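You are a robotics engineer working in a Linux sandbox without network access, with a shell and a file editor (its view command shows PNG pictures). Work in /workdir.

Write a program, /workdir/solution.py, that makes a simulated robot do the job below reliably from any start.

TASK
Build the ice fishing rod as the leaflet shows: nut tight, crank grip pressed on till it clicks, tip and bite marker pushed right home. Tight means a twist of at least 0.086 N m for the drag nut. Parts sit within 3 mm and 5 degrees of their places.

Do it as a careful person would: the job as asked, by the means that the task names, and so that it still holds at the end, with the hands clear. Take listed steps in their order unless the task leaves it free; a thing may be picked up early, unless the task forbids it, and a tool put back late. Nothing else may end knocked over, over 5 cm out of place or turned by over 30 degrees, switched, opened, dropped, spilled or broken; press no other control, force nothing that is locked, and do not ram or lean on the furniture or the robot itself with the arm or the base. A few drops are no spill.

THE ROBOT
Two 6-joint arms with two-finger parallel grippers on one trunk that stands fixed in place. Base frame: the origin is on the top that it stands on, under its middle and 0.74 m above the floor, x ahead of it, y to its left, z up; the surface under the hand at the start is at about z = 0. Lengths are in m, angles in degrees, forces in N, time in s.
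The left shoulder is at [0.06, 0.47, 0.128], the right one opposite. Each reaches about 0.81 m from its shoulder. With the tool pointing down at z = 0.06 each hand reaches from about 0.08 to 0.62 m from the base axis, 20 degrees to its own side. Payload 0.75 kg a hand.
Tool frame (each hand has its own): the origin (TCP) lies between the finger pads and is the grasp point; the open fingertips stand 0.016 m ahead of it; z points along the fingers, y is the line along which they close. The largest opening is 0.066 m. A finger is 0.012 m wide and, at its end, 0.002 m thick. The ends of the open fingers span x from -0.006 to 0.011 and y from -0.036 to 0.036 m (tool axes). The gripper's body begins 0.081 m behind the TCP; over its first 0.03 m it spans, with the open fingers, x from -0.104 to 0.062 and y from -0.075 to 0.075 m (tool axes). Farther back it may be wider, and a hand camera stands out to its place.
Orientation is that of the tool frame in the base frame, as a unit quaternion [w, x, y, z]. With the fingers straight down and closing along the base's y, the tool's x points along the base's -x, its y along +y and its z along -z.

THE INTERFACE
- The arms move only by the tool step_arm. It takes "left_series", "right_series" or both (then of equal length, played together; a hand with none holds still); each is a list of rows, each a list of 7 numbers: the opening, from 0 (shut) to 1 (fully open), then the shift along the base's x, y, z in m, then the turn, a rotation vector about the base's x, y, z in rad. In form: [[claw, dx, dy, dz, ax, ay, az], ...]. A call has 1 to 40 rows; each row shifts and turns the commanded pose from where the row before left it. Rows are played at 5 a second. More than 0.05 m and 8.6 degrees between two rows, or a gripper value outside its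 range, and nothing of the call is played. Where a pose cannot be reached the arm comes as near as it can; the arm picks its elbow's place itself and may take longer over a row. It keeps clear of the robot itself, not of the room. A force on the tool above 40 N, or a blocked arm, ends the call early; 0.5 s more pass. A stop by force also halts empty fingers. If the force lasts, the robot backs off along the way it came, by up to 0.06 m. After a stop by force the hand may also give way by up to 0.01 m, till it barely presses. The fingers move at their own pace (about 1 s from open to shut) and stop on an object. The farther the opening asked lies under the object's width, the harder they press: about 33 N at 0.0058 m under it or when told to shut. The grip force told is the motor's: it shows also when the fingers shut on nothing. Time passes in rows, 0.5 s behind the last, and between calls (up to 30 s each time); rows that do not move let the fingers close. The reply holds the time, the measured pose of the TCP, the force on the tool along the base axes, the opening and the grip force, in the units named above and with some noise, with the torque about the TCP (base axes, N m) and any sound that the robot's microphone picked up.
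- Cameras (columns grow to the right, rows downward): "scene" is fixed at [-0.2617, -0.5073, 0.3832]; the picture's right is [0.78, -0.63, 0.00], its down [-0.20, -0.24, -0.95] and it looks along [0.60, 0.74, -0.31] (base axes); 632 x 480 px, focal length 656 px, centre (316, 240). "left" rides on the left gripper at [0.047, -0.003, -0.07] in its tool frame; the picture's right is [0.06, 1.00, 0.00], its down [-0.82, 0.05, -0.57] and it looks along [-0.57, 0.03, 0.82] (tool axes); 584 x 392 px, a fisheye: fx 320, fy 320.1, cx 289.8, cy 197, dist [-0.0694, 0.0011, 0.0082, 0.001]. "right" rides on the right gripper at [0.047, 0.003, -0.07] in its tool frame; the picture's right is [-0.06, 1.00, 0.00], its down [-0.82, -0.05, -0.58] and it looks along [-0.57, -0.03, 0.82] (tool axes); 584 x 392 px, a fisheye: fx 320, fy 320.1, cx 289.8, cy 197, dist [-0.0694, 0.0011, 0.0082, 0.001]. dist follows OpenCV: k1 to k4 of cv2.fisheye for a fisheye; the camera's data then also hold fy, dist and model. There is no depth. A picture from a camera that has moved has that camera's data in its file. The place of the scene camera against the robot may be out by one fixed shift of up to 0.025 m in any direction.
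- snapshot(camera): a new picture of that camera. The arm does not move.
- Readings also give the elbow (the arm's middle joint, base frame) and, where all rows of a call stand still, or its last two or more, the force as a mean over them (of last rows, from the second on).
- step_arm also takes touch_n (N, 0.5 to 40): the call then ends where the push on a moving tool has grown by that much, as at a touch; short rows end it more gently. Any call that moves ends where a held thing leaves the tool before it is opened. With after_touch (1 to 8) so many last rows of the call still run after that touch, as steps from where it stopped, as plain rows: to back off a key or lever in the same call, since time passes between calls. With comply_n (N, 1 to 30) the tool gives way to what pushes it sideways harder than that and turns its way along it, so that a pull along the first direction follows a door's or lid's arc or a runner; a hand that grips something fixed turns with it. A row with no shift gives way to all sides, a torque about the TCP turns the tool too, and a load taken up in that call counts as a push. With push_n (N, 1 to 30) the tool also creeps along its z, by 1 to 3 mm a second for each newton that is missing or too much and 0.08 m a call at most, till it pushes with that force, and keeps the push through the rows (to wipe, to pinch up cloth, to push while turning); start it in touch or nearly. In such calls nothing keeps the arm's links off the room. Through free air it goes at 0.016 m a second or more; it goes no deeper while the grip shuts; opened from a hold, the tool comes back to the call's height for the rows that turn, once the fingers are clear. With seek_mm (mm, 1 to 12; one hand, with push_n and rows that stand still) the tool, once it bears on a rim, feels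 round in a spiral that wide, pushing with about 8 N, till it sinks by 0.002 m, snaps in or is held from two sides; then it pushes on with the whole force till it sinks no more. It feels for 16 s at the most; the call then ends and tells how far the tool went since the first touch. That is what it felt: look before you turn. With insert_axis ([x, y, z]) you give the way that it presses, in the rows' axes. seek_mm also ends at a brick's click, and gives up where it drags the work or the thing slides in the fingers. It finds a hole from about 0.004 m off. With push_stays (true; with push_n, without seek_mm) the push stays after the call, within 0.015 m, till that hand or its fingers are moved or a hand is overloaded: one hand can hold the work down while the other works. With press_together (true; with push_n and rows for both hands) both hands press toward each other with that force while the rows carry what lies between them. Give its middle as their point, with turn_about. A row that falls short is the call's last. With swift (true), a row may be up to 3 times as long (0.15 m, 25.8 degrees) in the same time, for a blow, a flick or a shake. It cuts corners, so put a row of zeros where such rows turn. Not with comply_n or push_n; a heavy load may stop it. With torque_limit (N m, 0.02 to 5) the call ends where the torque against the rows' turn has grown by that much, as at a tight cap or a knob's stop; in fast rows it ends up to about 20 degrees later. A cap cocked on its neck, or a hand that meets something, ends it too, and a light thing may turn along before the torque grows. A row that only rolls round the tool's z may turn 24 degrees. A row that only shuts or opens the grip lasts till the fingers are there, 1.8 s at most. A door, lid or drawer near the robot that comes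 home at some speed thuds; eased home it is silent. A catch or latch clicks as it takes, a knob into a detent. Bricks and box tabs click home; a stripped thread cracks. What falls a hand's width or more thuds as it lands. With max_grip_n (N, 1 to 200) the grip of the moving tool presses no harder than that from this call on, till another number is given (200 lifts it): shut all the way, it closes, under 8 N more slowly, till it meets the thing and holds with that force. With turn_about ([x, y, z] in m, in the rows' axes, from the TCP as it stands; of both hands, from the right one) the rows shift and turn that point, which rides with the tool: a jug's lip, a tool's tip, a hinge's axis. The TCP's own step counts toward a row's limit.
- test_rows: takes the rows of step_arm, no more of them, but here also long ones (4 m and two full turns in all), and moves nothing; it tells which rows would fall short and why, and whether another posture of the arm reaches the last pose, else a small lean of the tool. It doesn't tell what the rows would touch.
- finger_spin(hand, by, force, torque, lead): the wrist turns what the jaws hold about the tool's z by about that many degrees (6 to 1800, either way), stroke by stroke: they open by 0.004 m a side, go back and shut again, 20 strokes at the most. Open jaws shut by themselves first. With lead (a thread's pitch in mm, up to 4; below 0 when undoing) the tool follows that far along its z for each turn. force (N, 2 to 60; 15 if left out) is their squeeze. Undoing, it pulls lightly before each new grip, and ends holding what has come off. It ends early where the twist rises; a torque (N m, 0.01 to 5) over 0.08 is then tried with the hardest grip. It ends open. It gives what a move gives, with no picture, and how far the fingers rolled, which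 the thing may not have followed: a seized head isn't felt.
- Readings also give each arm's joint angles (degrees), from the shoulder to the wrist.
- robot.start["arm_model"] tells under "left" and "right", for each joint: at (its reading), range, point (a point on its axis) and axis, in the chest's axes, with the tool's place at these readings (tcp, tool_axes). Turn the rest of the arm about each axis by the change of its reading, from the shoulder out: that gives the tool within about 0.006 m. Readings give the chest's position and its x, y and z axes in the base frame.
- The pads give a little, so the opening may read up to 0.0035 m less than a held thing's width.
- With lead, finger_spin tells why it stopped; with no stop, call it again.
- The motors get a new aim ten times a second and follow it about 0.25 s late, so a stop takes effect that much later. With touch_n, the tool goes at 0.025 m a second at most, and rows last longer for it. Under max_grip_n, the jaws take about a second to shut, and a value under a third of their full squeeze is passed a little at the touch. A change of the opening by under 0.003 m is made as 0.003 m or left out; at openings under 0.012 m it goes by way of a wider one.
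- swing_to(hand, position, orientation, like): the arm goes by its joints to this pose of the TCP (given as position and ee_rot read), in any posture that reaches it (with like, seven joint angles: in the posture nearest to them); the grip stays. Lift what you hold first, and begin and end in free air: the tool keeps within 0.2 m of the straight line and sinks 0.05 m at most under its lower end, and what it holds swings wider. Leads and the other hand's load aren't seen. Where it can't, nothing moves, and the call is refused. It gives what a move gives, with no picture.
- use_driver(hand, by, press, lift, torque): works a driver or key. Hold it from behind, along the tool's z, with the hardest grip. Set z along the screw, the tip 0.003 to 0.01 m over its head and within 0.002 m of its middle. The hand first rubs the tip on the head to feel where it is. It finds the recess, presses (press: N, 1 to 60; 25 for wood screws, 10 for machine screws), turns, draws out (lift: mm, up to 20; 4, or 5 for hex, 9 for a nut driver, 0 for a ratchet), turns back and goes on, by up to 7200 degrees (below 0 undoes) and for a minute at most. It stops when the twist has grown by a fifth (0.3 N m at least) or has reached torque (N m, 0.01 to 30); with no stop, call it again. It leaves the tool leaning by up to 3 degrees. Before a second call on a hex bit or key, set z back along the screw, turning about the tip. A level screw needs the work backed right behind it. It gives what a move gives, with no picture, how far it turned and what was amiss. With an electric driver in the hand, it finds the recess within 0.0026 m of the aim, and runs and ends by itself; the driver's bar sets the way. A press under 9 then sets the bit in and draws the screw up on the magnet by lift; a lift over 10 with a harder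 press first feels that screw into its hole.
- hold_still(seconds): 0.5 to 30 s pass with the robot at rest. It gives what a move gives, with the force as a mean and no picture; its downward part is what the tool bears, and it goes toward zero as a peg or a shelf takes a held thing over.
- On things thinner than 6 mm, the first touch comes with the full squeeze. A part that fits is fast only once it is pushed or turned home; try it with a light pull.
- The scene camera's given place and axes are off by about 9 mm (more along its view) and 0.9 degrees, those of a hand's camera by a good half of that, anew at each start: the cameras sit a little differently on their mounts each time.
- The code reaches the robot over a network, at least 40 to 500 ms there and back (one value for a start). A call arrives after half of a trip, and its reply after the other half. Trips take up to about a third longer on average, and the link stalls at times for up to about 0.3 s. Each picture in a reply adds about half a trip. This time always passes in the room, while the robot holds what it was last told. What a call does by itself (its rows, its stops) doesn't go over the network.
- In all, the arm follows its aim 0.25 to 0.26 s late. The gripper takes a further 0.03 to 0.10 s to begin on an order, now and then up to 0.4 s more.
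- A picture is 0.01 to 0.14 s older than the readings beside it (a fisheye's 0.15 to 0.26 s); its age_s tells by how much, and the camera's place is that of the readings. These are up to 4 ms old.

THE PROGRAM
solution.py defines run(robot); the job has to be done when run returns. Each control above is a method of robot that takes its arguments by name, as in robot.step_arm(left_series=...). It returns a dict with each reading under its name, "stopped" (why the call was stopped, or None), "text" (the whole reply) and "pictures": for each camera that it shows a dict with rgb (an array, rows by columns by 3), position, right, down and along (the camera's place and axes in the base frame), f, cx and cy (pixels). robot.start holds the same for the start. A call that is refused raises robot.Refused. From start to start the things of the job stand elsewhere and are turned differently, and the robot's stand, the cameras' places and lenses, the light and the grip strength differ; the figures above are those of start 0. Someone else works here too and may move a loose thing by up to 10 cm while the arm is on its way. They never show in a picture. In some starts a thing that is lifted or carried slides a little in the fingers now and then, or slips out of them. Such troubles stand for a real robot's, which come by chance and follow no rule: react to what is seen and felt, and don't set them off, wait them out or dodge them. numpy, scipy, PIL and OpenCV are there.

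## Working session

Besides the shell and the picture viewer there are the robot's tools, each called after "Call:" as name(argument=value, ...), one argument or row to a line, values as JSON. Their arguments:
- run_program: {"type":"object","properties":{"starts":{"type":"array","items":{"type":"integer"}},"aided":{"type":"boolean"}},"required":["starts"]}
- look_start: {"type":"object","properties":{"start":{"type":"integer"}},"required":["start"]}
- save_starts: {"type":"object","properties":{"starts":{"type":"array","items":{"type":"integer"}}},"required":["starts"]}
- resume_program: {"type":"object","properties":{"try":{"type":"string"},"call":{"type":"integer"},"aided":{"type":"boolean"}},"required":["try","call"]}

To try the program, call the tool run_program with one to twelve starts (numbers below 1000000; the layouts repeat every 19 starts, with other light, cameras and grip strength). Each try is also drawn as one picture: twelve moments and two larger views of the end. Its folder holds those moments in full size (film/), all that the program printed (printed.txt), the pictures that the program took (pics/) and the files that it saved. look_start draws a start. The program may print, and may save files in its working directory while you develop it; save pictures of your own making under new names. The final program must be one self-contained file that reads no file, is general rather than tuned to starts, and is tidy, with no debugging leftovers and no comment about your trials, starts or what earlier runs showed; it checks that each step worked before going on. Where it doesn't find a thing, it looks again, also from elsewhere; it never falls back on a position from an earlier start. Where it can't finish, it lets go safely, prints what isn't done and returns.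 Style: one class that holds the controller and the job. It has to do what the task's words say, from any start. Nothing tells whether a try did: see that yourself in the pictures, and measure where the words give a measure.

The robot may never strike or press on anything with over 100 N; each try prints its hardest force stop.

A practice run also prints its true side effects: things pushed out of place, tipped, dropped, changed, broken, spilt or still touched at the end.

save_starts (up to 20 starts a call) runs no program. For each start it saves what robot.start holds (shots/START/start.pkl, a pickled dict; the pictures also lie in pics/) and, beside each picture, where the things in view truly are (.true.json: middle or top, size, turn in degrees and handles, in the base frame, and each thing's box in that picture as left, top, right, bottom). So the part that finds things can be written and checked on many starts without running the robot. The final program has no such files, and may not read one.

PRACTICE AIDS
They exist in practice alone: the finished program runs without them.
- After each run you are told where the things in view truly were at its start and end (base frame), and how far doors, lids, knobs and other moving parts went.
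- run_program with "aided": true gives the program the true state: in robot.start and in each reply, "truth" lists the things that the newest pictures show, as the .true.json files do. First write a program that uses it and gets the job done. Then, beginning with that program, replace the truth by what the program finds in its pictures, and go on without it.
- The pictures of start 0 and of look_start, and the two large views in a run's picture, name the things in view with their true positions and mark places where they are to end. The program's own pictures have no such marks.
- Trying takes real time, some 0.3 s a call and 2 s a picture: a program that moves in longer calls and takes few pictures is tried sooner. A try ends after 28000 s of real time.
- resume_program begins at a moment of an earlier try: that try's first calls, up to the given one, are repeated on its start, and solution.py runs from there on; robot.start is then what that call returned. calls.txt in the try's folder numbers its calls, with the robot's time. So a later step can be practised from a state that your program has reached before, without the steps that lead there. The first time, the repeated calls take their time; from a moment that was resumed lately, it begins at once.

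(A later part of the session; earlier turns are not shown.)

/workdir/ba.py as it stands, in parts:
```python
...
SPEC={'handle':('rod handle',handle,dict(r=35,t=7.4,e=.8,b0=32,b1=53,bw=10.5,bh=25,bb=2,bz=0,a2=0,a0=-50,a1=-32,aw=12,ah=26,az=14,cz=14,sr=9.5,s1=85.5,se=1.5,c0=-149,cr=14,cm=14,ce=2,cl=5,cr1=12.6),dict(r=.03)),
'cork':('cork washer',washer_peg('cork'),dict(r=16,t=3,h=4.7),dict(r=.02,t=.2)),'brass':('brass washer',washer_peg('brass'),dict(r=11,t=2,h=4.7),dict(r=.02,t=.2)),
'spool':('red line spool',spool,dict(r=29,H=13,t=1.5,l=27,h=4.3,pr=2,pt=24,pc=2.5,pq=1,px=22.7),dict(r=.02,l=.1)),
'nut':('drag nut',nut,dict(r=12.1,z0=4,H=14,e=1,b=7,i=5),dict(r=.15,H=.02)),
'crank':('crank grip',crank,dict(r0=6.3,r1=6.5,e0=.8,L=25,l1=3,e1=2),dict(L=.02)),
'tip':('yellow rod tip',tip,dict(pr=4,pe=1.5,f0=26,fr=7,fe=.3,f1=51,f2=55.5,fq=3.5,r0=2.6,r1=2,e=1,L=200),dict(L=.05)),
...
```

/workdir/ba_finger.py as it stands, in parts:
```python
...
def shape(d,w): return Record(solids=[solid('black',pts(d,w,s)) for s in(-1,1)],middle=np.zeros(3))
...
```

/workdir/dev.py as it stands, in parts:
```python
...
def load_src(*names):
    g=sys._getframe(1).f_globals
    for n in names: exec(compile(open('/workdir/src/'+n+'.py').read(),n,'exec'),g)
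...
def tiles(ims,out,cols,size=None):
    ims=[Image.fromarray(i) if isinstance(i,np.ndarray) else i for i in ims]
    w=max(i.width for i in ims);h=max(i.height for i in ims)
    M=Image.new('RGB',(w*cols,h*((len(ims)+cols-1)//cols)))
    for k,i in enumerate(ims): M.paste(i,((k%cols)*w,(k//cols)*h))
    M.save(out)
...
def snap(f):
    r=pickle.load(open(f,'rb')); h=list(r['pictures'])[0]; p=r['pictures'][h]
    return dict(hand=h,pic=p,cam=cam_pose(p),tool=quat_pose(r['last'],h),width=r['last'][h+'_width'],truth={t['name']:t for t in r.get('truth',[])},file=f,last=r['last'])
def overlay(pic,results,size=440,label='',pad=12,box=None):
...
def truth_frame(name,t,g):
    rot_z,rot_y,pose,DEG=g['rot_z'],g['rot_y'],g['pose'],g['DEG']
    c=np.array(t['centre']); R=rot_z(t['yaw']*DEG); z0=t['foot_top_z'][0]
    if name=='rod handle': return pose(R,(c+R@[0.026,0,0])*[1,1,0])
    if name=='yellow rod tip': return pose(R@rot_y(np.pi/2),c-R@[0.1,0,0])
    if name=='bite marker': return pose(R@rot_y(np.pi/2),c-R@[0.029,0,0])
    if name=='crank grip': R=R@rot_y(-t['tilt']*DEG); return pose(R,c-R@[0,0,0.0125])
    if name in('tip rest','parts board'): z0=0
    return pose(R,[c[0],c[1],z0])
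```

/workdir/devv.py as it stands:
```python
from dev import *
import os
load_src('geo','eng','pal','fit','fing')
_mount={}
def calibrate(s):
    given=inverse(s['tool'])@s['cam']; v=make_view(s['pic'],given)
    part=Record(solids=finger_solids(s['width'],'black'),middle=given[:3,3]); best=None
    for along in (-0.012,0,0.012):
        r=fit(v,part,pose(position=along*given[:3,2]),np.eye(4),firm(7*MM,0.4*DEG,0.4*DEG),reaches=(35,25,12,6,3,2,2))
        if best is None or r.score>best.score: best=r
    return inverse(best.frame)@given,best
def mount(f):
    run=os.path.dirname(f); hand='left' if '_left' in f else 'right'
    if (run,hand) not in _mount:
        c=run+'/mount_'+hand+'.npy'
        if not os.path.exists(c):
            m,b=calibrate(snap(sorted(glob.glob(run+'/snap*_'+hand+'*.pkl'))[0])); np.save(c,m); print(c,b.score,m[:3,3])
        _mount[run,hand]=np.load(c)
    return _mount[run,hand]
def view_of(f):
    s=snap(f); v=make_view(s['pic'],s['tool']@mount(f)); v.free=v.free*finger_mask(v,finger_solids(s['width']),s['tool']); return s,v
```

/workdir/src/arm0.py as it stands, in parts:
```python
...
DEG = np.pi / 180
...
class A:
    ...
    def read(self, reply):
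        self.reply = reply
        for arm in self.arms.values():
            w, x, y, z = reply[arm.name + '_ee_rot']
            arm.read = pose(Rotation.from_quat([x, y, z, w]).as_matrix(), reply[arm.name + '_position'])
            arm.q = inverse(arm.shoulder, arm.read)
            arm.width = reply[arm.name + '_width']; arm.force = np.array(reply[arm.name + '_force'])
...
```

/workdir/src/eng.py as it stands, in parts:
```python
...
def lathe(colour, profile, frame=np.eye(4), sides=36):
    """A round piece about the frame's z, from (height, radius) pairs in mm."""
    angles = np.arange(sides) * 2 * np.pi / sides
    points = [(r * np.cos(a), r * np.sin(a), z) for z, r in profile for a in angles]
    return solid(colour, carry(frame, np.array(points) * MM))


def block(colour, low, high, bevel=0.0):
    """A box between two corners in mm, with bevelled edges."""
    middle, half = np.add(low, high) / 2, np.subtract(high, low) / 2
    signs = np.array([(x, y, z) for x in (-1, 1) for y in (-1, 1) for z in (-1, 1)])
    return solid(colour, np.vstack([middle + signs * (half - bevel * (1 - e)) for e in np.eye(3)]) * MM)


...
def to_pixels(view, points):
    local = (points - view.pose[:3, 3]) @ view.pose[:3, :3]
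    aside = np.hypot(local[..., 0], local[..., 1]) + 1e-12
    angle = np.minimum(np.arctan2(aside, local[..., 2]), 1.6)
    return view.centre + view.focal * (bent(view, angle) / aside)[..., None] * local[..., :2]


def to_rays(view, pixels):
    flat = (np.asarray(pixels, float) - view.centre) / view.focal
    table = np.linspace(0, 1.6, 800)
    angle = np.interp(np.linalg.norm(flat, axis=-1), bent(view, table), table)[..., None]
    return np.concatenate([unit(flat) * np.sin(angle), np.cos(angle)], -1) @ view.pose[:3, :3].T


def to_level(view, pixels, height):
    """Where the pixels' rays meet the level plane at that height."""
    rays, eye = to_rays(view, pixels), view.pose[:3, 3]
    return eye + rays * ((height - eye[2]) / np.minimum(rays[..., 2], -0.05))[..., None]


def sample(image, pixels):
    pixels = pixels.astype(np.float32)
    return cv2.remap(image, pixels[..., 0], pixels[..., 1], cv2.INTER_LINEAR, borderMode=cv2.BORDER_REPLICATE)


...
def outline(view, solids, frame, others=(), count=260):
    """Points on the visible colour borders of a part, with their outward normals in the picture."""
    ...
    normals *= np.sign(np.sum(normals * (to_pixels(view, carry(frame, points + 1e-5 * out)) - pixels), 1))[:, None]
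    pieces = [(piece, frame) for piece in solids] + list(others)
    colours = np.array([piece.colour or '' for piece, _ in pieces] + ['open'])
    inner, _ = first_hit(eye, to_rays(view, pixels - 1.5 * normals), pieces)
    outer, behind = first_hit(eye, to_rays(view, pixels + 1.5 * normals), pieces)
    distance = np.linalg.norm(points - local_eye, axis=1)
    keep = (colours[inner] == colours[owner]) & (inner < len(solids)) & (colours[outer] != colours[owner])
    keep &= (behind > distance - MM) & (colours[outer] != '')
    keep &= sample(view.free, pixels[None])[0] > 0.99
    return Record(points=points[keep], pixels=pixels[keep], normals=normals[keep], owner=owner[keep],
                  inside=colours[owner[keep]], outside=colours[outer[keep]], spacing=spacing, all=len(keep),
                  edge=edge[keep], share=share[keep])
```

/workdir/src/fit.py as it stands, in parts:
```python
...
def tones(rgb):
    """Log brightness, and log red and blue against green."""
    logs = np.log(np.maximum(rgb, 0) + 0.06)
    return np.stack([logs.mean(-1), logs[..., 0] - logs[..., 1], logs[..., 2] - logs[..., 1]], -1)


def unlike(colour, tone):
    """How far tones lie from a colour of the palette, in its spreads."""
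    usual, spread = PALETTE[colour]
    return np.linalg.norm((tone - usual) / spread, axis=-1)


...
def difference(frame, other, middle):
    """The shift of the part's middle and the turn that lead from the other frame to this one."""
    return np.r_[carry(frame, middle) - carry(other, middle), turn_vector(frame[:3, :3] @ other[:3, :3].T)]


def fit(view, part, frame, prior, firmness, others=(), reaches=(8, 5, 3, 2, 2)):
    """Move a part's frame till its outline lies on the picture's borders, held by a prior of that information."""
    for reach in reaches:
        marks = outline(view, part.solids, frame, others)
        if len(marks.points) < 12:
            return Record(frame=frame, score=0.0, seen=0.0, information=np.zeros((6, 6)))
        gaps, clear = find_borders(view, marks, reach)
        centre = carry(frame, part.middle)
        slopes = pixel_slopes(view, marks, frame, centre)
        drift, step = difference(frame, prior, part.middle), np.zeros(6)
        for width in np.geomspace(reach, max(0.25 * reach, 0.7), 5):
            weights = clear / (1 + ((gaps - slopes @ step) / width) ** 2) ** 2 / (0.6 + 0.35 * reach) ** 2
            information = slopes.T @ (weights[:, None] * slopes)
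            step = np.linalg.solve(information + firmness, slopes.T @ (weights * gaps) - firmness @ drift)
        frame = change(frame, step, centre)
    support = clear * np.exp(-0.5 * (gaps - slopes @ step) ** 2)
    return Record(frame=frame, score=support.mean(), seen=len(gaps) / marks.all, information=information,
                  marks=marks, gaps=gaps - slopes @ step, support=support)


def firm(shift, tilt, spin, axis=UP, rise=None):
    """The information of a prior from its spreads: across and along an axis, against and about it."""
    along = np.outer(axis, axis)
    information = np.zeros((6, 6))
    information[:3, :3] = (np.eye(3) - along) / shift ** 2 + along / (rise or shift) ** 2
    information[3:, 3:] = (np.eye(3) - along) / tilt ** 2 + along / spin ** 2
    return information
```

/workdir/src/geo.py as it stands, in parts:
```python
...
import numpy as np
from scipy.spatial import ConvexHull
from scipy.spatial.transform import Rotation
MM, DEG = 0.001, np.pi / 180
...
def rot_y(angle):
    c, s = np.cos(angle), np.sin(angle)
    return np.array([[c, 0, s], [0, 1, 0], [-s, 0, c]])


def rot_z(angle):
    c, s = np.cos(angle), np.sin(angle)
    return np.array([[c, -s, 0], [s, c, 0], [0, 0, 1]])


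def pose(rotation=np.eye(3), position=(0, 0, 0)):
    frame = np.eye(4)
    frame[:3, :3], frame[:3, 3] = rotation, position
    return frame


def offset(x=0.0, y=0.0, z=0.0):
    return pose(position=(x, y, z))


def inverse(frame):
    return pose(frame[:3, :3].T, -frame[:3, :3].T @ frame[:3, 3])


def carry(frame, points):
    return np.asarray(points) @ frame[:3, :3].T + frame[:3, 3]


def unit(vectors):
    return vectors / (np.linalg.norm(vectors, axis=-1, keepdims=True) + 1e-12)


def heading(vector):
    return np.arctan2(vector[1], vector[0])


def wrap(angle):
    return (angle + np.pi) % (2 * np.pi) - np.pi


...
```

```bash
cd /workdir; sed -i 's/R@\[0.026,0,0\]/R@[0.033,0,0]/' dev.py; cat > src/kin.py <<'E'


# ---------------------------------------------------------------- the arms' kinematics

UPPER_ARM, FOREARM, WRIST_TO_TCP = 0.3059, 0.3, 0.1997
JOINT_LOW = np.array([-170, -88, 14, -170, 14, -170]) * DEG
JOINT_HIGH = np.array([170, 78, 160, 170, 122, 170]) * DEG


def forward(shoulder, joints):
    upper = rot_z(joints[0]) @ rot_y(joints[1])
    fore = upper @ rot_y(joints[2])
    tool = fore @ rot_z(joints[3]) @ rot_y(joints[4]) @ rot_z(joints[5])
    return pose(tool, shoulder + UPPER_ARM * upper[:, 2] + FOREARM * fore[:, 2] + WRIST_TO_TCP * tool[:, 2])


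def backward(shoulder, tool):
    """The joint angles for a tool pose, with the elbow up."""
    wrist = tool[:3, 3] - WRIST_TO_TCP * tool[:3, 2] - shoulder
    bend = np.arccos(np.clip((wrist @ wrist - UPPER_ARM ** 2 - FOREARM ** 2) / (2 * UPPER_ARM * FOREARM), -1, 1))
    lift = np.arctan2(np.hypot(*wrist[:2]), wrist[2]) - np.arctan2(FOREARM * np.sin(bend), UPPER_ARM + FOREARM * np.cos(bend))
    rest = (rot_z(heading(wrist)) @ rot_y(lift + bend)).T @ tool[:3, :3]
    return np.array([heading(wrist), lift, bend, np.arctan2(rest[1, 2], rest[0, 2]),
                     np.arccos(np.clip(rest[2, 2], -1, 1)), np.arctan2(rest[2, 1], -rest[2, 0])])


def jacobian(shoulder, joints, point):
    """How a point that rides with the tool shifts, and how the tool turns, with each joint."""
    tool = forward(shoulder, joints)
    local = carry(inverse(tool), point)
    return np.array([difference(forward(shoulder, joints + 1e-5 * e), tool, local) for e in np.eye(6)]).T / 1e-5
E
python ba.py handle >/dev/null; cat > err.py <<'E'
from ba import *
load_src('kin')
rows={}
for key in SPEC:
    if key in('crank','tip'): continue
    for f,tf,fr,sc in pickle.load(open('/tmp/ba_%s.pkl'%key,'rb')):
        if sc<0.6: continue
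        s=snap(f); sh=np.array([0.06,0.47 if s['hand']=='left' else -0.47,0.128]); q=backward(sh,s['tool'])
        mid=np.array([0,0,0.01]); e=difference(tf,fr,mid); J=jacobian(sh,q,carry(fr,mid)); dist=np.linalg.norm(carry(fr,mid)-s['cam'][:3,3])
        w=np.r_[np.ones(3)/(0.008*dist),np.ones(3)/(0.6*DEG)*({'handle':1}.get(key,0))]
        r1=UPPER_ARM*np.sin(q[1]); r2=FOREARM*np.sin(q[1]+q[2])
        rows.setdefault((f.split('/')[1],s['hand']),[]).append((key,e,J,w,r1,r2))
for k,l in sorted(rows.items()):
    for extra in (0,1):
        Js=[np.c_[J,J[:,1]*(r1+r2-.4)*3,J[:,2]*(r2-.2)*3][:,:6+2*extra] for _,_,J,_,r1,r2 in l]
        A=np.vstack([J*w[:,None] for J,(_,e,_,w,_,_) in zip(Js,l)]+[np.eye(6+2*extra)/(2.5*DEG)]); b=np.concatenate([e*w for _,e,J,w,_,_ in l]+[np.zeros(6+2*extra)])
        x=np.linalg.lstsq(A,b,rcond=None)[0]; E=np.array([e for _,e,*_ in l]); R=E-np.array([J@x for J in Js]); near=np.array([w[0]>1/.0016 for _,_,_,w,_,_ in l]); h=np.array([r[0]=='handle' for r in l])
        print(k,len(l),(x/DEG).round(1),'before',(np.sqrt((E[near,:3]**2).mean(0))*1000).round(1),'after',(np.sqrt((R[near,:3]**2).mean(0))*1000).round(1),(np.sqrt((R[h,3:]**2).mean(0))/DEG).round(1)) if extra==0 else print('      +sag',(x[6:]/DEG).round(1),(np.sqrt((R[near,:3]**2).mean(0))*1000).round(1)) if k[0][:3]=='005' else 0
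E
python err.py 2>/dev/null
```

```text
('005_start1', 'left') 22 [ 1.   0.7 -0.9 -1.4  1.6  2.8] before [3.8 5.  3.8] after [1.5 1.5 3.1] [0.4 0.5 0.3]
      +sag [-0.8 -0.2] [1.6 1.4 2.9]
('005_start1', 'right') 13 [ 0.6 -0.1 -0.1 -1.3 -0.1 -0.6] before [2.3 3.2 2.5] after [0.4 1.6 1.4] [0.3 0.1 0. ]
      +sag [-0.5  0.2] [0.4 1.5 1.1]
('008_start0', 'left') 13 [ 0.9 -1.   0.7 -2.1 -0.4  1. ] before [2.9 2.1 5.1] after [1.  1.6 2.5] [1.  0.2 0.1]
('008_start0', 'right') 5 [ 1.2  0.2  0.1 -3.4 -0.5 -1.4] before [5.5 1.4 2.7] after [0.4 0.6 1.2] [0.2 0.2 0. ]
('008_start1', 'left') 14 [ 0.8 -0.1 -0.  -1.1  0.7  2.3] before [1.4 3.3 2.9] after [0.7 1.4 2.7] [1.  0.6 0.2]
('008_start1', 'right') 6 [ 0.5 -0.1 -0.3 -1.   0.1 -0.6] before [1.4 1.3 2.1] after [0.2 0.5 1.1] [0.2 0.3 0.1]
('008_start2', 'left') 13 [-0.1  0.4 -0.5  0.4  1.   0.2] before [1.1 1.8 2.7] after [0.9 1.  2.6] [0.2 0.6 0.1]
('008_start2', 'right') 5 [-0.8 -0.4  0.6  0.7  1.2  2.8] before [2.9 8.6 1. ] after [0.6 1.1 1. ] [0.3 0.1 0. ]
('008_start3', 'left') 13 [ 0.5  0.7 -1.   0.6  2.5  5. ] before [3.1 8.5 2.7] after [0.6 2.3 3. ] [1.  0.2 0.3]
('008_start3', 'right') 6 [ 0.3 -0.9  0.8  2.7 -2.5  0.6] before [ 9.3 11.6  1.7] after [1.5 2.3 0.5] [0.2 0.6 0.2]
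('008_start4', 'left') 13 [-0.5 -0.8  1.  -0.7 -2.1  1.8] before [1.7 8.4 3.2] after [1.  2.2 2.7] [0.7 0.8 0.4]
('008_start4', 'right') 5 [-0.5 -0.4  0.4  0.5  0.6  4.6] before [2.1 4.9 1.3] after [0.6 0.6 0.6] [0.  0.7 0.5]
('008_start5', 'left') 12 [ 1.4  0.5 -1.  -2.   2.3  2. ] before [2.5 4.5 3.6] after [0.6 2.1 3.1] [0.4 0.5 0.1]
('008_start5', 'right') 5 [ 1.3 -0.1  0.1 -2.6 -1.2  0.2] before [2.5 4.6 1.3] after [0.2 0.8 1.2] [0.3 0.3 0.2]
('008_start6', 'left') 13 [ 2.7 -1.   0.3 -6.4  0.7  0.5] before [9.3 3.9 6.9] after [0.6 1.9 2.7] [0.2 0.4 0.1]
('008_start6', 'right') 5 [ 1.6  0.6 -0.6 -3.8 -0.8  0.4] before [4.5 4.5 3.1] after [0.2 0.5 2. ] [0.8 0.2 0.1]
('008_start7', 'left') 11 [-1.1  0.1  0.3  2.4 -1.  -1.1] before [2.9 2.  2.6] after [0.5 1.  2.1] [0.3 0.4 0.1]
('008_start7', 'right') 6 [-0.8 -0.8  0.9  3.4 -1.9  0.6] before [8.5 5.3 2.9] after [1.6 2.  1. ] [0.4 0.7 0.2]
('008_start8', 'left') 14 [ 1.  -0.8  0.7 -1.9 -0.5 -0.5] before [2.4 2.  3.7] after [1.2 1.  1.8] [0.2 0.5 0.2]
('008_start8', 'right') 6 [-0.1  0.1 -0.5 -0.2  0.9  0.8] before [0.6 2.  1.3] after [0.3 0.6 0.6] [0.6 0.1 0.9]
('008_start9', 'left') 12 [ 0.2 -0.7  1.2 -1.5 -2.2  0.6] before [2.5 6.2 3.3] after [0.9 2.2 2.5] [0.4 0.8 0.2]
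('008_start9', 'right') 6 [-0.  -0.1  0.1 -1.7  1.   4.2] before [5.7 6.8 1.3] after [0.6 1.1 1.5] [1.  0.7 0.8]
```

```bash
cd /workdir; cat > err2.py <<'E'
from ba import *
load_src('kin')
rows={}; keys=list(SPEC)
for key in keys:
    for f,tf,fr,sc in pickle.load(open('/tmp/ba_%s.pkl'%key,'rb')):
        if sc<0.65: continue
        s=snap(f); sh=np.array([0.06,0.47 if s['hand']=='left' else -0.47,0.128]); q=backward(sh,s['tool'])
        mid=np.array([0,0,{'tip':.1,'marker':.029,'crank':.0125}.get(key,0)]); e=difference(tf,fr,mid); c=carry(fr,mid); J=jacobian(sh,q,c); ray=c-(s['tool']@mount(f))[:3,3]; dist=np.linalg.norm(ray)
        w=np.r_[np.ones(3)/(0.008*dist),np.ones(3)/(0.6*DEG)*({'handle':1}.get(key,0))]
        rows.setdefault((f.split('/')[1],s['hand']),[]).append((key,e,J,w,ray))
G=sorted(rows); n=6*len(G)+2*len(keys)+3; A=[];b=[];meta=[]
for gi,g in enumerate(G):
    for key,e,J,w,ray in rows[g]:
        M=np.zeros((6,n)); M[:,6*gi:6*gi+6]=J; M[:3,6*len(G)+keys.index(key)]=ray; M[2,6*len(G)+len(keys)+keys.index(key)]=1
        A.append(M*w[:,None]); b.append(e*w); meta.append((key,M,e,ray))
pr=np.r_[np.ones(6*len(G))/(2.5*DEG),[1/.001]+[1/.05]*7,np.ones(8)/.0002,np.ones(3)]
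x=np.linalg.lstsq(np.vstack(A+[np.diag(pr)]),np.r_[np.concatenate(b),np.zeros(n)],rcond=None)[0]
for i,k in enumerate(keys):
    R=np.array([(e-M@x)[:3] for kk,M,e,r in meta if kk==k and np.linalg.norm(r)<.2]); print(k,'scale %.4f'%(1+x[6*len(G)+i]),'rms',(np.sqrt((R**2).mean(0))*1000).round(1),'mean',(R.mean(0)*1000).round(1),len(R))
E
python err2.py 2>/dev/null
```

```text
handle scale 0.9983 rms [0.9 1.8 1. ] mean [-0.3  0.3 -0.3] 28
cork scale 0.9959 rms [0.7 0.7 2. ] mean [ 0.1 -0.3  0.1] 37
brass scale 0.9807 rms [0.7 1.4 1.6] mean [-0.2  0.   0. ] 42
spool scale 1.0110 rms [1.6 1.9 0.8] mean [-0.6  0.5  0.2] 24
nut scale 1.0381 rms [0.8 1.1 0.9] mean [-0.   0.   0.2] 22
crank scale 0.9958 rms [1.6 2.2 2.6] mean [1.4 0.8 0.3] 18
tip scale 1.0017 rms [2.5 4.8 2.5] mean [-0.3 -0.6  0.1] 44
marker scale 0.9948 rms [0.9 2.3 0.9] mean [ 0.3 -0.  -0.1] 25
```

```bash
cd /workdir; cat > src/parts.py <<'E'


# ---------------------------------------------------------------- the parts

LYING = pose(rot_y(90 * DEG))
ROD_AXIS = offset(z=13.6 * MM) @ LYING
SPINDLE_TOP, SOCKET_MOUTH = 40.5 * MM, 84.3 * MM
PIN_RADIUS, PIN_TOP, SPOOL_TOP = 22.6 * MM, 24 * MM, 13 * MM
CRANK_LENGTH, PLUG_LENGTH, TIP_LENGTH = 25 * MM, 27 * MM, 200 * MM
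SLABS = unit(np.array([(x, y, z) for x in (-1, 0, 1) for y in (-1, 0, 1) for z in (-1, 0, 1)
                       if 0 < abs(x) + abs(y) + abs(z) < 3], float))


def make_part(title, solids, middle, colour, area, levels, lying=False, width=0.0):
    """A part: its shape, and for finding it its main colour, that colour's area and its middle's heights at rest."""
    return Record(title=title, solids=solids, middle=np.array(middle) * MM, colour=colour, area=area * MM * MM,
                  levels=np.array(levels) * MM, lying=lying, width=width * MM, frame=None, moves=0, mounted=False)


def make_parts():
    """All parts, each with z along its own axis and the origin at the end that goes on first."""
    def face(colour, height, radius):
        return lathe(colour, [(height - 0.05, radius), (height + 0.05, radius)], sides=24)

    handle = [lathe('green', [(0, 35), (6, 35), (7.1, 33.9)], sides=48),
              block('green', (31.1, -10.6, -0.5), (52.3, 10.6, 24.7), 2.2),
              block('green', (-50.2, -11.9, -0.5), (-32.2, 11.9, 25.5), 2.2),
              lathe('green', [(50, 9.55), (83.7, 9.55), (84.3, 9)], ROD_AXIS),
              lathe('cork', [(-150.3, 11.4), (-144.7, 13.6), (-100, 14.1), (-49.7, 12.3)], ROD_AXIS),
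              lathe(None, [(7, 4), (24, 4), (39, 3.2), (40.5, 2)], sides=12)]
    spool = [lathe('red', [(11.8, 29.3), (13, 29.3)], sides=48), lathe('red', [(0, 29.3), (1.3, 29.3)], sides=48),
             lathe('line', [(1.3, 27.3), (11.8, 27.3)]), face('hole', 13, 4.27)]
    nut = [lathe('black', [(4, 12.55), (12.7, 12.55), (14, 11.2)]), lathe(None, [(0, 7), (4, 7)], sides=12),
           face('brass', 14, 5.45)]
    tip = [lathe('black', [(0, 2.5), (1.5, 4), (27.5, 4)]), lathe('black', [(27, 6.9), (52, 6.9), (56.7, 3.5)]),
           lathe('yellow', [(56.2, 2.33), (197.3, 1.9), (200, 0.8)], sides=16)]
    marker = [lathe('orange', [(0, 5.6), (24.2, 5.6), (27.2, 3.1)]), lathe(None, [(27.2, 1.3), (51.2, 1.3)], sides=8),
              lathe('red', [(51.2, 1.9), (52.7, 3.4), (56.3, 3.4), (57.8, 1.9)], sides=16)]
    crank = [lathe('white', [(0, 5.2), (0.9, 6.05), (22.1, 6.5), (25, 4.6)])]
    return {
        'handle': make_part('handle', handle, (8, 0, 12), 'green', 5200, [12], width=23.8),
        'cork': make_part('cork washer', [lathe('cork', [(0, 15.95), (3, 15.95)]), face('hole', 3, 4.7)],
                          (0, 0, 1.5), 'cork', 760, [19.5, 9.5, 1.5], width=32),
        'spool': make_part('spool', spool, (0, 0, 11), 'red', 2700, [11], width=58),
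        'brass': make_part('brass washer', [lathe('brass', [(0, 10.8), (2, 10.8)]), face('hole', 2, 4.85)],
                           (0, 0, 1), 'brass', 320, [19, 9, 1], width=22),
        'nut': make_part('drag nut', nut, (0, 0, 10), 'black', 520, [10, 18], width=25),
        'crank': make_part('crank grip', crank, (0, 0, 12.5), 'white', 300, [6.5, 14.5], True, 13),
        'tip': make_part('tip', tip, (0, 0, 42), 'yellow', 620, [20, 6], True, 14),
        'marker': make_part('bite marker', marker, (0, 0, 13), 'orange', 290, [20, 5.5], True, 11)}


def resting(part, spot, yaw):
    """The frame of a part that rests level with its middle at that spot."""
    rotation = rot_z(yaw) @ (LYING[:3, :3] if part.lying else np.eye(3))
    return pose(rotation, spot - rotation @ part.middle)


def yaw_of(part, frame):
    return heading(frame[:3, 2 if part.lying else 0])


def colour_map(view, colour):
    """How much each pixel looks like that colour, from 0 to 1; white counts where it outshines its surroundings."""
    if colour not in view.maps:
        tone = tones(view.rgb)
        view.maps[colour] = np.exp(-0.25 * unlike(colour, tone) ** 2)
        if colour == 'white':
            light = cv2.GaussianBlur(tone[..., 0] + 2 * tone[..., 2], (0, 0), 1)
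            size = int(np.clip(7 / view.pose[2, 3], 15, 101)) | 1
            around = cv2.morphologyEx(light, cv2.MORPH_OPEN, cv2.getStructuringElement(cv2.MORPH_RECT, (size, size)))
            view.maps[colour] = np.clip((light - around) / 0.35, 0, 1) * (unlike(colour, tone * (0, 1, 1)) < 2.5)
    return view.maps[colour].astype(np.float32)


def slide(view, part, frame, span, others=()):
    """Move a frame across the line of sight to where its outline encloses its colours best."""
    marks = outline(view, part.solids, frame, others, 120)
    if len(marks.points) < 10:
        return frame
    steps = np.linspace(-span, span, 31)
    shifts = np.stack(np.meshgrid(steps, steps), -1).reshape(-1, 1, 2)
    total = -0.1 * len(marks.points) * np.linalg.norm(shifts[:, 0], axis=1) / span
    for colour in set(marks.inside) & set(PALETTE):
        shade, own = colour_map(view, colour) * view.free, marks.inside == colour
        for side in (-1, 1):
            total -= side * sample(shade, shifts + marks.pixels[own] + 2 * side * marks.normals[own]).sum(1)
    middle = carry(frame, marks.points).mean(0)
    ray = to_rays(view, to_pixels(view, middle) + shifts[np.argmax(total), 0])
    return offset(*(view.pose[:3, 3] + ray * np.linalg.norm(middle - view.pose[:3, 3]) - middle)) @ frame


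def blob_guesses(view, part):
    """Frames in which the part might rest, from patches of its colour that have about its size."""
    mask = ((colour_map(view, part.colour) > 0.45) * view.free).astype(np.uint8)
    count, labels, stats, _ = cv2.connectedComponentsWithStats(cv2.morphologyEx(mask, cv2.MORPH_CLOSE, np.ones((3, 3))))
    eye, found = view.pose[:3, 3], []
    for label in np.flatnonzero(stats[1:, cv2.CC_STAT_AREA] > 25) + 1:
        spots = to_level(view, np.argwhere(labels == label)[:, ::-1], part.levels[0])
        centre = spots.mean(0)
        distance = np.linalg.norm(centre - eye)
        size = len(spots) * (distance / view.focal[0]) ** 2 * np.sqrt(distance / (eye[2] - centre[2])) / part.area
        if not (0.3 < size < 2.5 and distance < 0.6):
            continue
        way = np.append(np.linalg.eigh(np.cov(spots[:, :2].T))[1][:, 1], 0)
        if part.colour == 'yellow':
            guesses = [resting(part, centre + side * way * shift, heading(side * way)) for side in (1, -1)
                       for along in [(spots - centre) @ way * side] for shift in (along.min() - 0.015, along.max() - 0.158)]
        else:
            sides = (1, -1) if part.lying or part.colour == 'green' else (1,)
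            guesses = [resting(part, centre, heading(side * way)) for side in sides]
        found.append((abs(np.log(size)), guesses))
    return [guess for _, guesses in sorted(found, key=lambda entry: entry[0])[:6] for guess in guesses]


def fit_resting(view, part, guess, span, others=()):
    """Fit a part that lies about level, starting near the guess."""
    frame = slide(view, part, guess, span, others)
    prior = resting(part, carry(frame, part.middle), yaw_of(part, frame))
    firmness = firm(0.015, 2 * DEG, 15 * DEG, rise=0.006)
    found = fit(view, part, prior, prior, firmness, others, reaches=(10, 7, 5, 3, 2, 2))
    height = carry(found.frame, part.middle)[2]
    distance = np.linalg.norm(found.frame[:3, 3] - view.pose[:3, 3])
    if np.abs(height - part.levels).min() > 0.012 + 0.05 * distance:
        found.score = 0.0
    found.merit = found.score * min(1.0, 0.55 + found.seen) if found.seen > 0.15 else 0.0
    return found
E
cat >> devv.py <<'E'
load_src('kin','parts')
TRUTH={'handle':'rod handle','cork':'cork washer','spool':'red line spool','brass':'brass washer','nut':'drag nut','crank':'crank grip','tip':'yellow rod tip','marker':'bite marker'}
E
cat > t_det.py <<'E'
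from devv import *
parts=make_parts(); pat=sys.argv[1]; keys=sys.argv[2:] or list(parts)
res={k:{} for k in keys}; false={k:[] for k in keys}; t0=time.time(); ims=[]
for f in sorted(glob.glob(pat)):
    s,v=view_of(f); run=f.split('/')[1][9:]
    for k in keys:
        p=parts[k]; t=s['truth'].get(TRUTH[k]); res[k].setdefault(run,[])
        tf=None if t is None else truth_frame(TRUTH[k],t,globals())
        R=[fit_resting(v,p,g,12) for g in blob_guesses(v,p)]
        ok=[r for r in R if tf is not None and np.linalg.norm(difference(r.frame,tf,p.middle)[:3])<0.035 and (k not in('handle','tip','marker') or abs(wrap(yaw_of(p,r.frame)-yaw_of(p,tf)))<.3)]
        if ok: res[k][run].append(max(r.merit for r in ok))
        for r in R:
            if not any(r is o for o in ok) and r.merit>0.45:
                false[k].append((run,round(float(r.merit),2),(carry(r.frame,p.middle)*100).round().astype(int).tolist())); ims.append(overlay(s['pic'],[r],200,k+run+' %.2f'%r.merit,pad=25))
for k in keys:
    print(k,' | '.join(r+':'+','.join('%d'%(100*m) for m in sorted(l)[::-1][:3]) for r,l in res[k].items())); print('   false',sorted(false[k],key=lambda x:-x[1])[:6])
print(time.time()-t0)
if ims: tiles(ims[:40],'/tmp/a.png',8)
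E
python t_det.py 'runs/008_*/snap*survey.pkl' 2>&1 | grep -v mount
```

```text
parts:102: RuntimeWarning: invalid value encountered in sqrt
handle 0:93,91 | 1:95,94,92 | 2:95,86 | 3:92,91 | 4:95,86,84 | 5:92,90 | 6:93,92,80 | 7:91,38,15 | 8:93,87 | 9:95
   false [('9', 0.9, [13, 21, 3]), ('2', 0.55, [18, 24, 2]), ('7', 0.53, [19, 1, 2]), ('5', 0.51, [19, 16, 1]), ('9', 0.5, [14, 20, 2]), ('2', 0.48, [19, 22, 1])]
cork 0:97,93,91 | 1:96,96,95 | 2:96,96,84 | 3:97,96,87 | 4:95,94,84 | 5:97,96,95 | 6:95,93,87 | 7:94,89,81 | 8:95,94,86 | 9:94,94,90
   false [('6', 0.91, [48, 21, 2]), ('6', 0.59, [63, 11, 2]), ('4', 0.56, [31, 26, 2]), ('5', 0.47, [53, -1, 2]), ('7', 0.47, [58, -21, 2]), ('9', 0.47, [55, 20, 2])]
spool 0:91,77 | 1:89,69,55 | 2:85,75 | 3:93 | 4:92,68,51 | 5:86,59,50 | 6:74,60 | 7:87 | 8:94,92,64 | 9:85,75
   false [('6', 0.74, [24, 5, -1])]
brass 0:87,86,86 | 1:89,85,84 | 2:80 | 3:87,78 | 4:86,79,71 | 5:90,87,71 | 6:96,93,75 | 7:82,67 | 8:91,86,69 | 9:89,88,73
   false [('6', 0.83, [48, 15, 2]), ('8', 0.56, [61, -37, 2]), ('2', 0.48, [59, -35, 2])]
nut 0:90 | 1:95,94,86 | 2:94,89 | 3:93,91,83 | 4:81,68,67 | 5:92,92,90 | 6:93,72 | 7:94,87 | 8:93,91 | 9:96,96,95
   false [('6', 0.97, [35, 27, 1]), ('9', 0.86, [38, 20, 1]), ('3', 0.83, [39, 16, 1]), ('3', 0.72, [40, 17, 1]), ('4', 0.66, [48, 25, 1]), ('0', 0.61, [3, -3, 1])]
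crank 0:61,54 | 1:52 | 2:51 | 3:92,64 | 4:63 | 5:66,57,47 | 6:27 | 7:57,51,49 | 8:59,57 | 9:62,61
   false [('6', 0.92, [41, 36, 1]), ('6', 0.9, [41, 36, 1]), ('3', 0.88, [29, 19, 0]), ('9', 0.87, [67, 40, 1]), ('1', 0.86, [37, -22, 1]), ('9', 0.86, [68, 40, 1])]
tip 0:98,91,87 | 1:92,92,89 | 2:93,93,92 | 3:95,95 | 4:96,95,94 | 5:94,92,86 | 6:90,87,83 | 7:94,93,88 | 8:92,86,82 | 9:94,93,92
   false [('4', 0.97, [37, -13, 2]), ('7', 0.96, [39, -29, 2]), ('9', 0.95, [42, -18, 2]), ('1', 0.91, [39, -26, 2]), ('2', 0.89, [38, -12, 2]), ('0', 0.88, [42, 2, 2])]
marker 0:90,87,83 | 1:90,87,85 | 2:93,90 | 3:92,91 | 4:82,81,79 | 5:84,83,83 | 6:84,82,82 | 7:93,90,88 | 8:86,85 | 9:94,88,82
   false [('0', 0.96, [34, -1, 2]), ('4', 0.85, [36, 3, 2]), ('0', 0.76, [34, -1, 2]), ('5', 0.76, [32, -4, 2]), ('4', 0.75, [36, 3, 2]), ('3', 0.72, [27, -20, 2])]
25.412286043167114
```

```bash
cd /workdir; sed -i 's/if ok: res\[k\]\[run\].append(max(r.merit for r in ok))/if ok: r=max(ok,key=lambda r:r.merit); res[k][run].append(r.merit); (good.append(overlay(s["pic"],[r],200,k+run+" %.2f"%r.merit,pad=20)) if hasattr(r,"marks") else 0)/; s/ims=\[\]$/ims=[]; good=[]/; s/<0.035 and/<0.055 and/; s/^if ims: .*/tiles((good[:18]+ims)[:36],"\/tmp\/a.png",9)/' t_det.py; python t_det.py 'runs/008_*/snap*survey.pkl' crank 2>&1 | grep -v mount
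```

```text
crank 0:61,54 | 1:52 | 2:51 | 3:92,88,64 | 4:63 | 5:66,57,47 | 6:91,47,27 | 7:57,51,49 | 8:59,57 | 9:62,61
   false [('9', 0.87, [67, 40, 1]), ('1', 0.86, [37, -22, 1]), ('9', 0.86, [68, 40, 1]), ('1', 0.84, [40, -6, 1]), ('1', 0.81, [37, -22, 1]), ('6', 0.78, [43, 36, 1])]
9.347342014312744
```

View /tmp/a.png

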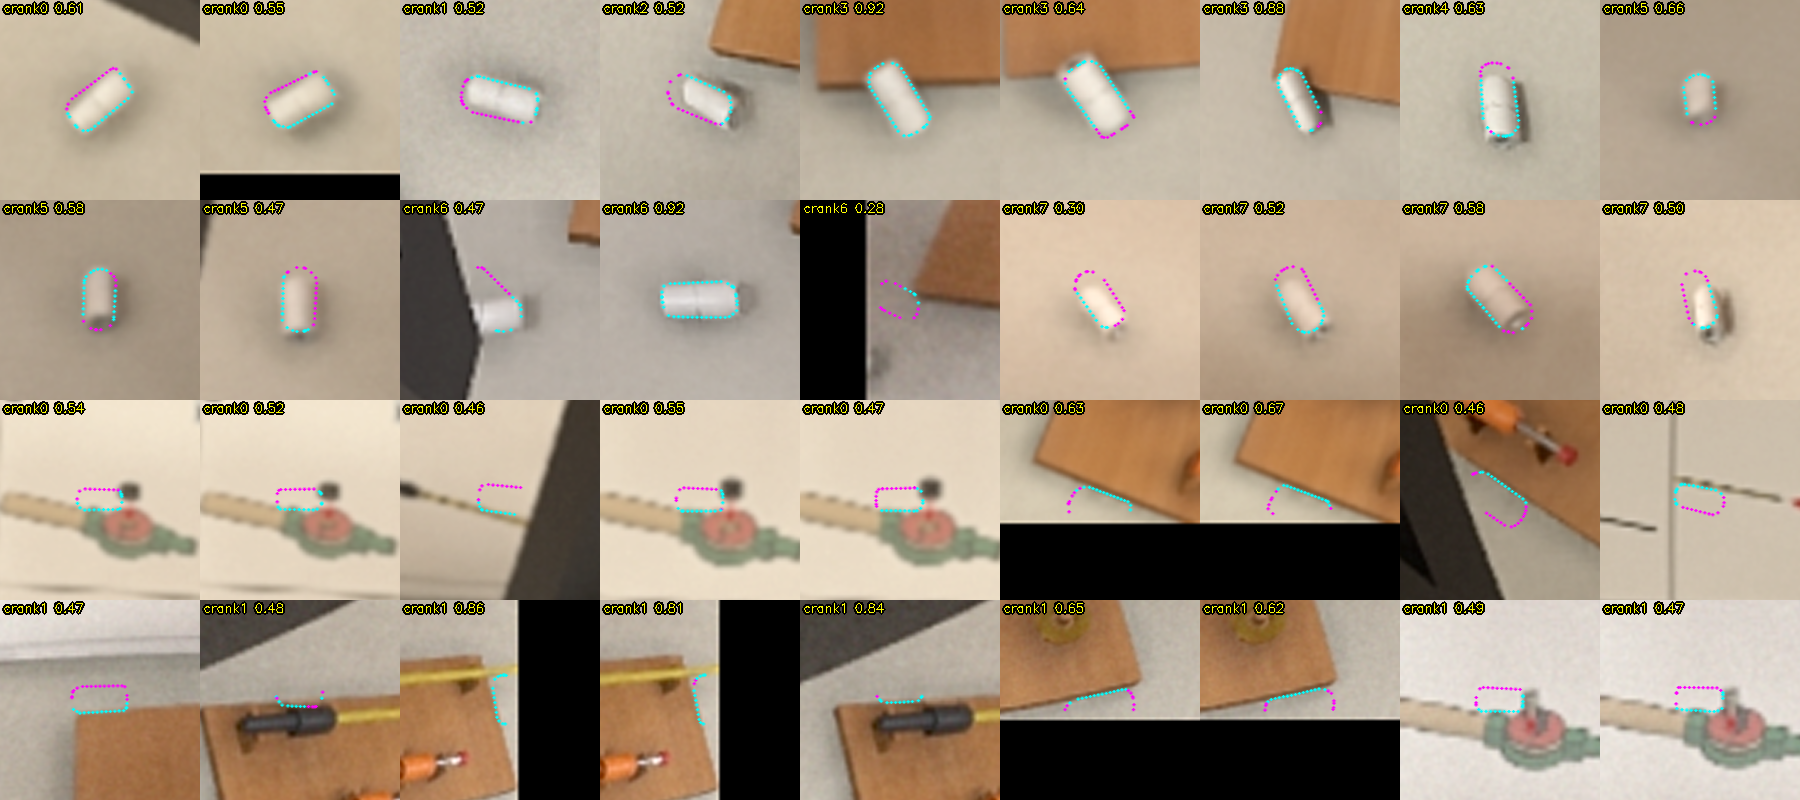

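```bash
cd /workdir; python - <<'E'
s=open('src/parts.py').read()
a=s.index("            light = cv2.GaussianBlur(tone"); b=s.index("    return view.maps[colour]")
s=s[:a]+'''            light = cv2.GaussianBlur(tone[..., 0] + 2 * tone[..., 2], (0, 0), 1)
            stride = int(np.clip(2 / view.pose[2, 3], 4, 22))
            around = cv2.resize(percentile_filter(light[::stride, ::stride], 70, 13), light.shape[::-1])
            view.maps[colour] = np.clip((light - around) / 0.2, 0, 1) * (unlike(colour, tone * (0, 1, 1) + (0.3, 0, 0)) < 2)
'''+s[b:]
s=s.replace("np.sqrt(distance / (eye[2] - centre[2]))","np.sqrt(distance / abs(eye[2] - centre[2]))")
s=s.replace("if not (0.3 < size","if not (0.25 < size")
a=s.index("    found.merit = found.score *"); 
s=s[:a]+'''    found.merit = merit(view, part, found) if found.score else 0.0
    return found


def merit(view, part, found):
    """How surely a fit is that part, with nothing else to go by: all its colours seen, bordered and filled."""
    marks, shares = found.marks, []
    for colour in {piece.colour for piece in part.solids} & set(PALETTE):
        own = marks.inside == colour
        if own.sum() < 3:
            return 0.0
        shares.append(found.support[own].mean() * min(1.0, 0.35 + own.sum() / np.sum(marks.wanted == colour)))
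    own = marks.inside == part.colour
    depth = 3 * MM / np.linalg.norm(carry(found.frame, part.middle) - view.pose[:3, 3]) * view.focal[0]
    inward = marks.normals[own] * (depth if part.colour == 'white' else 2)
    fill = sample(colour_map(view, part.colour), (marks.pixels[own] - inward)[None]).mean()
    return np.sqrt(min(shares) * np.mean(shares)) * min(1.0, 2 * fill)
'''
open('src/parts.py','w').write(s)
s=open('src/eng.py').read()
s=s.replace("    keep &= sample(view.free","    wanted = colours[owner[keep]]\n    keep &= sample(view.free")
s=s.replace("""spacing=spacing, all=len(keep),
                  edge=edge[keep], share=share[keep])""","wanted=wanted)")
open('src/eng.py','w').write(s)
s=open('src/fit.py').read()
s=s.replace("len(gaps) / marks.all","len(gaps) / len(marks.wanted)")
open('src/fit.py','w').write(s)
s=open('src/geo.py').read()
s=s.replace("from scipy.spatial import","from scipy.ndimage import percentile_filter\nfrom scipy.spatial import")
open('src/geo.py','w').write(s)
E
sed -i 's/r.merit>0.45/r.merit>0.3/; s/good\[:18\]/good[:0]/' t_det.py; python t_det.py 'runs/008_*/snap*survey.pkl' 2>&1 | grep -v mount
```

```text
handle 0:92,91 | 1:94,81,80 | 2:95,0,0 | 3:91,85 | 4:94,80,54 | 5:91,69 | 6:92,58,0 | 7:86,0,0 | 8:93,0 | 9:88,68
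   false []
cork 0:95,95,93 | 1:96,96,96 | 2:96,96,83 | 3:97,96,76 | 4:94,94,86 | 5:96,95,94 | 6:95,93,89 | 7:94,84,82 | 8:96,95,88 | 9:98,96,94
   false [('6', 0.69, [63, 11, 2]), ('3', 0.59, [20, 8, 2]), ('4', 0.57, [31, 26, 2]), ('5', 0.55, [53, -1, 2]), ('3', 0.53, [23, 15, 2]), ('7', 0.53, [58, -21, 2])]
spool 0:93,81 | 1:91,81,62 | 2:87,81 | 3:94 | 4:93,78,62 | 5:88,74,66 | 6:91,85,68 | 7:92 | 8:94,93,74 | 9:86,85
   false []
brass 0:93,91,85 | 1:91,89,89 | 2:72 | 3:85,73 | 4:87,85,75 | 5:93,91,76 | 6:96,95,89 | 7:85,65 | 8:92,91,79 | 9:87,84,77
   false [('8', 0.53, [61, -37, 2]), ('2', 0.43, [59, -35, 2]), ('2', 0.35, [36, -3, 2])]
nut 0:79 | 1:93,89,0 | 2:87,68 | 3:88,84,83 | 4:81,56,52 | 5:86,83,82 | 6:95,90,39 | 7:92,86,63 | 8:89,87 | 9:95,93,93
   false []
crank 0:60,54 | 1:52 | 2:77,50 | 3:92,75,64 | 4:59,58,4 | 5:60,57,49 | 6:91,46 | 7:48,47,41 | 8:57,56 | 9:62,60,43
   false [('9', 0.91, [68, 40, 1]), ('9', 0.89, [68, 40, 1]), ('6', 0.78, [43, 36, 1]), ('6', 0.77, [43, 36, 1]), ('3', 0.64, [22, 4, 0]), ('6', 0.63, [36, -1, 0])]
tip 0:88,77,0 | 1:91,88,84 | 2:93,90,5 | 3:91,75 | 4:91,86,86 | 5:79,78,51 | 6:81,80,65 | 7:93,88,80 | 8:87,85,0 | 9:91,90,89
   false [('9', 0.31, [32, 1, 2])]
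marker 0:89,86,81 | 1:90,87,85 | 2:93,90 | 3:89,88 | 4:81,79,73 | 5:84,83,81 | 6:84,82,82 | 7:92,88,80 | 8:86,76,71 | 9:93,88,82
   false []
26.439390659332275
```

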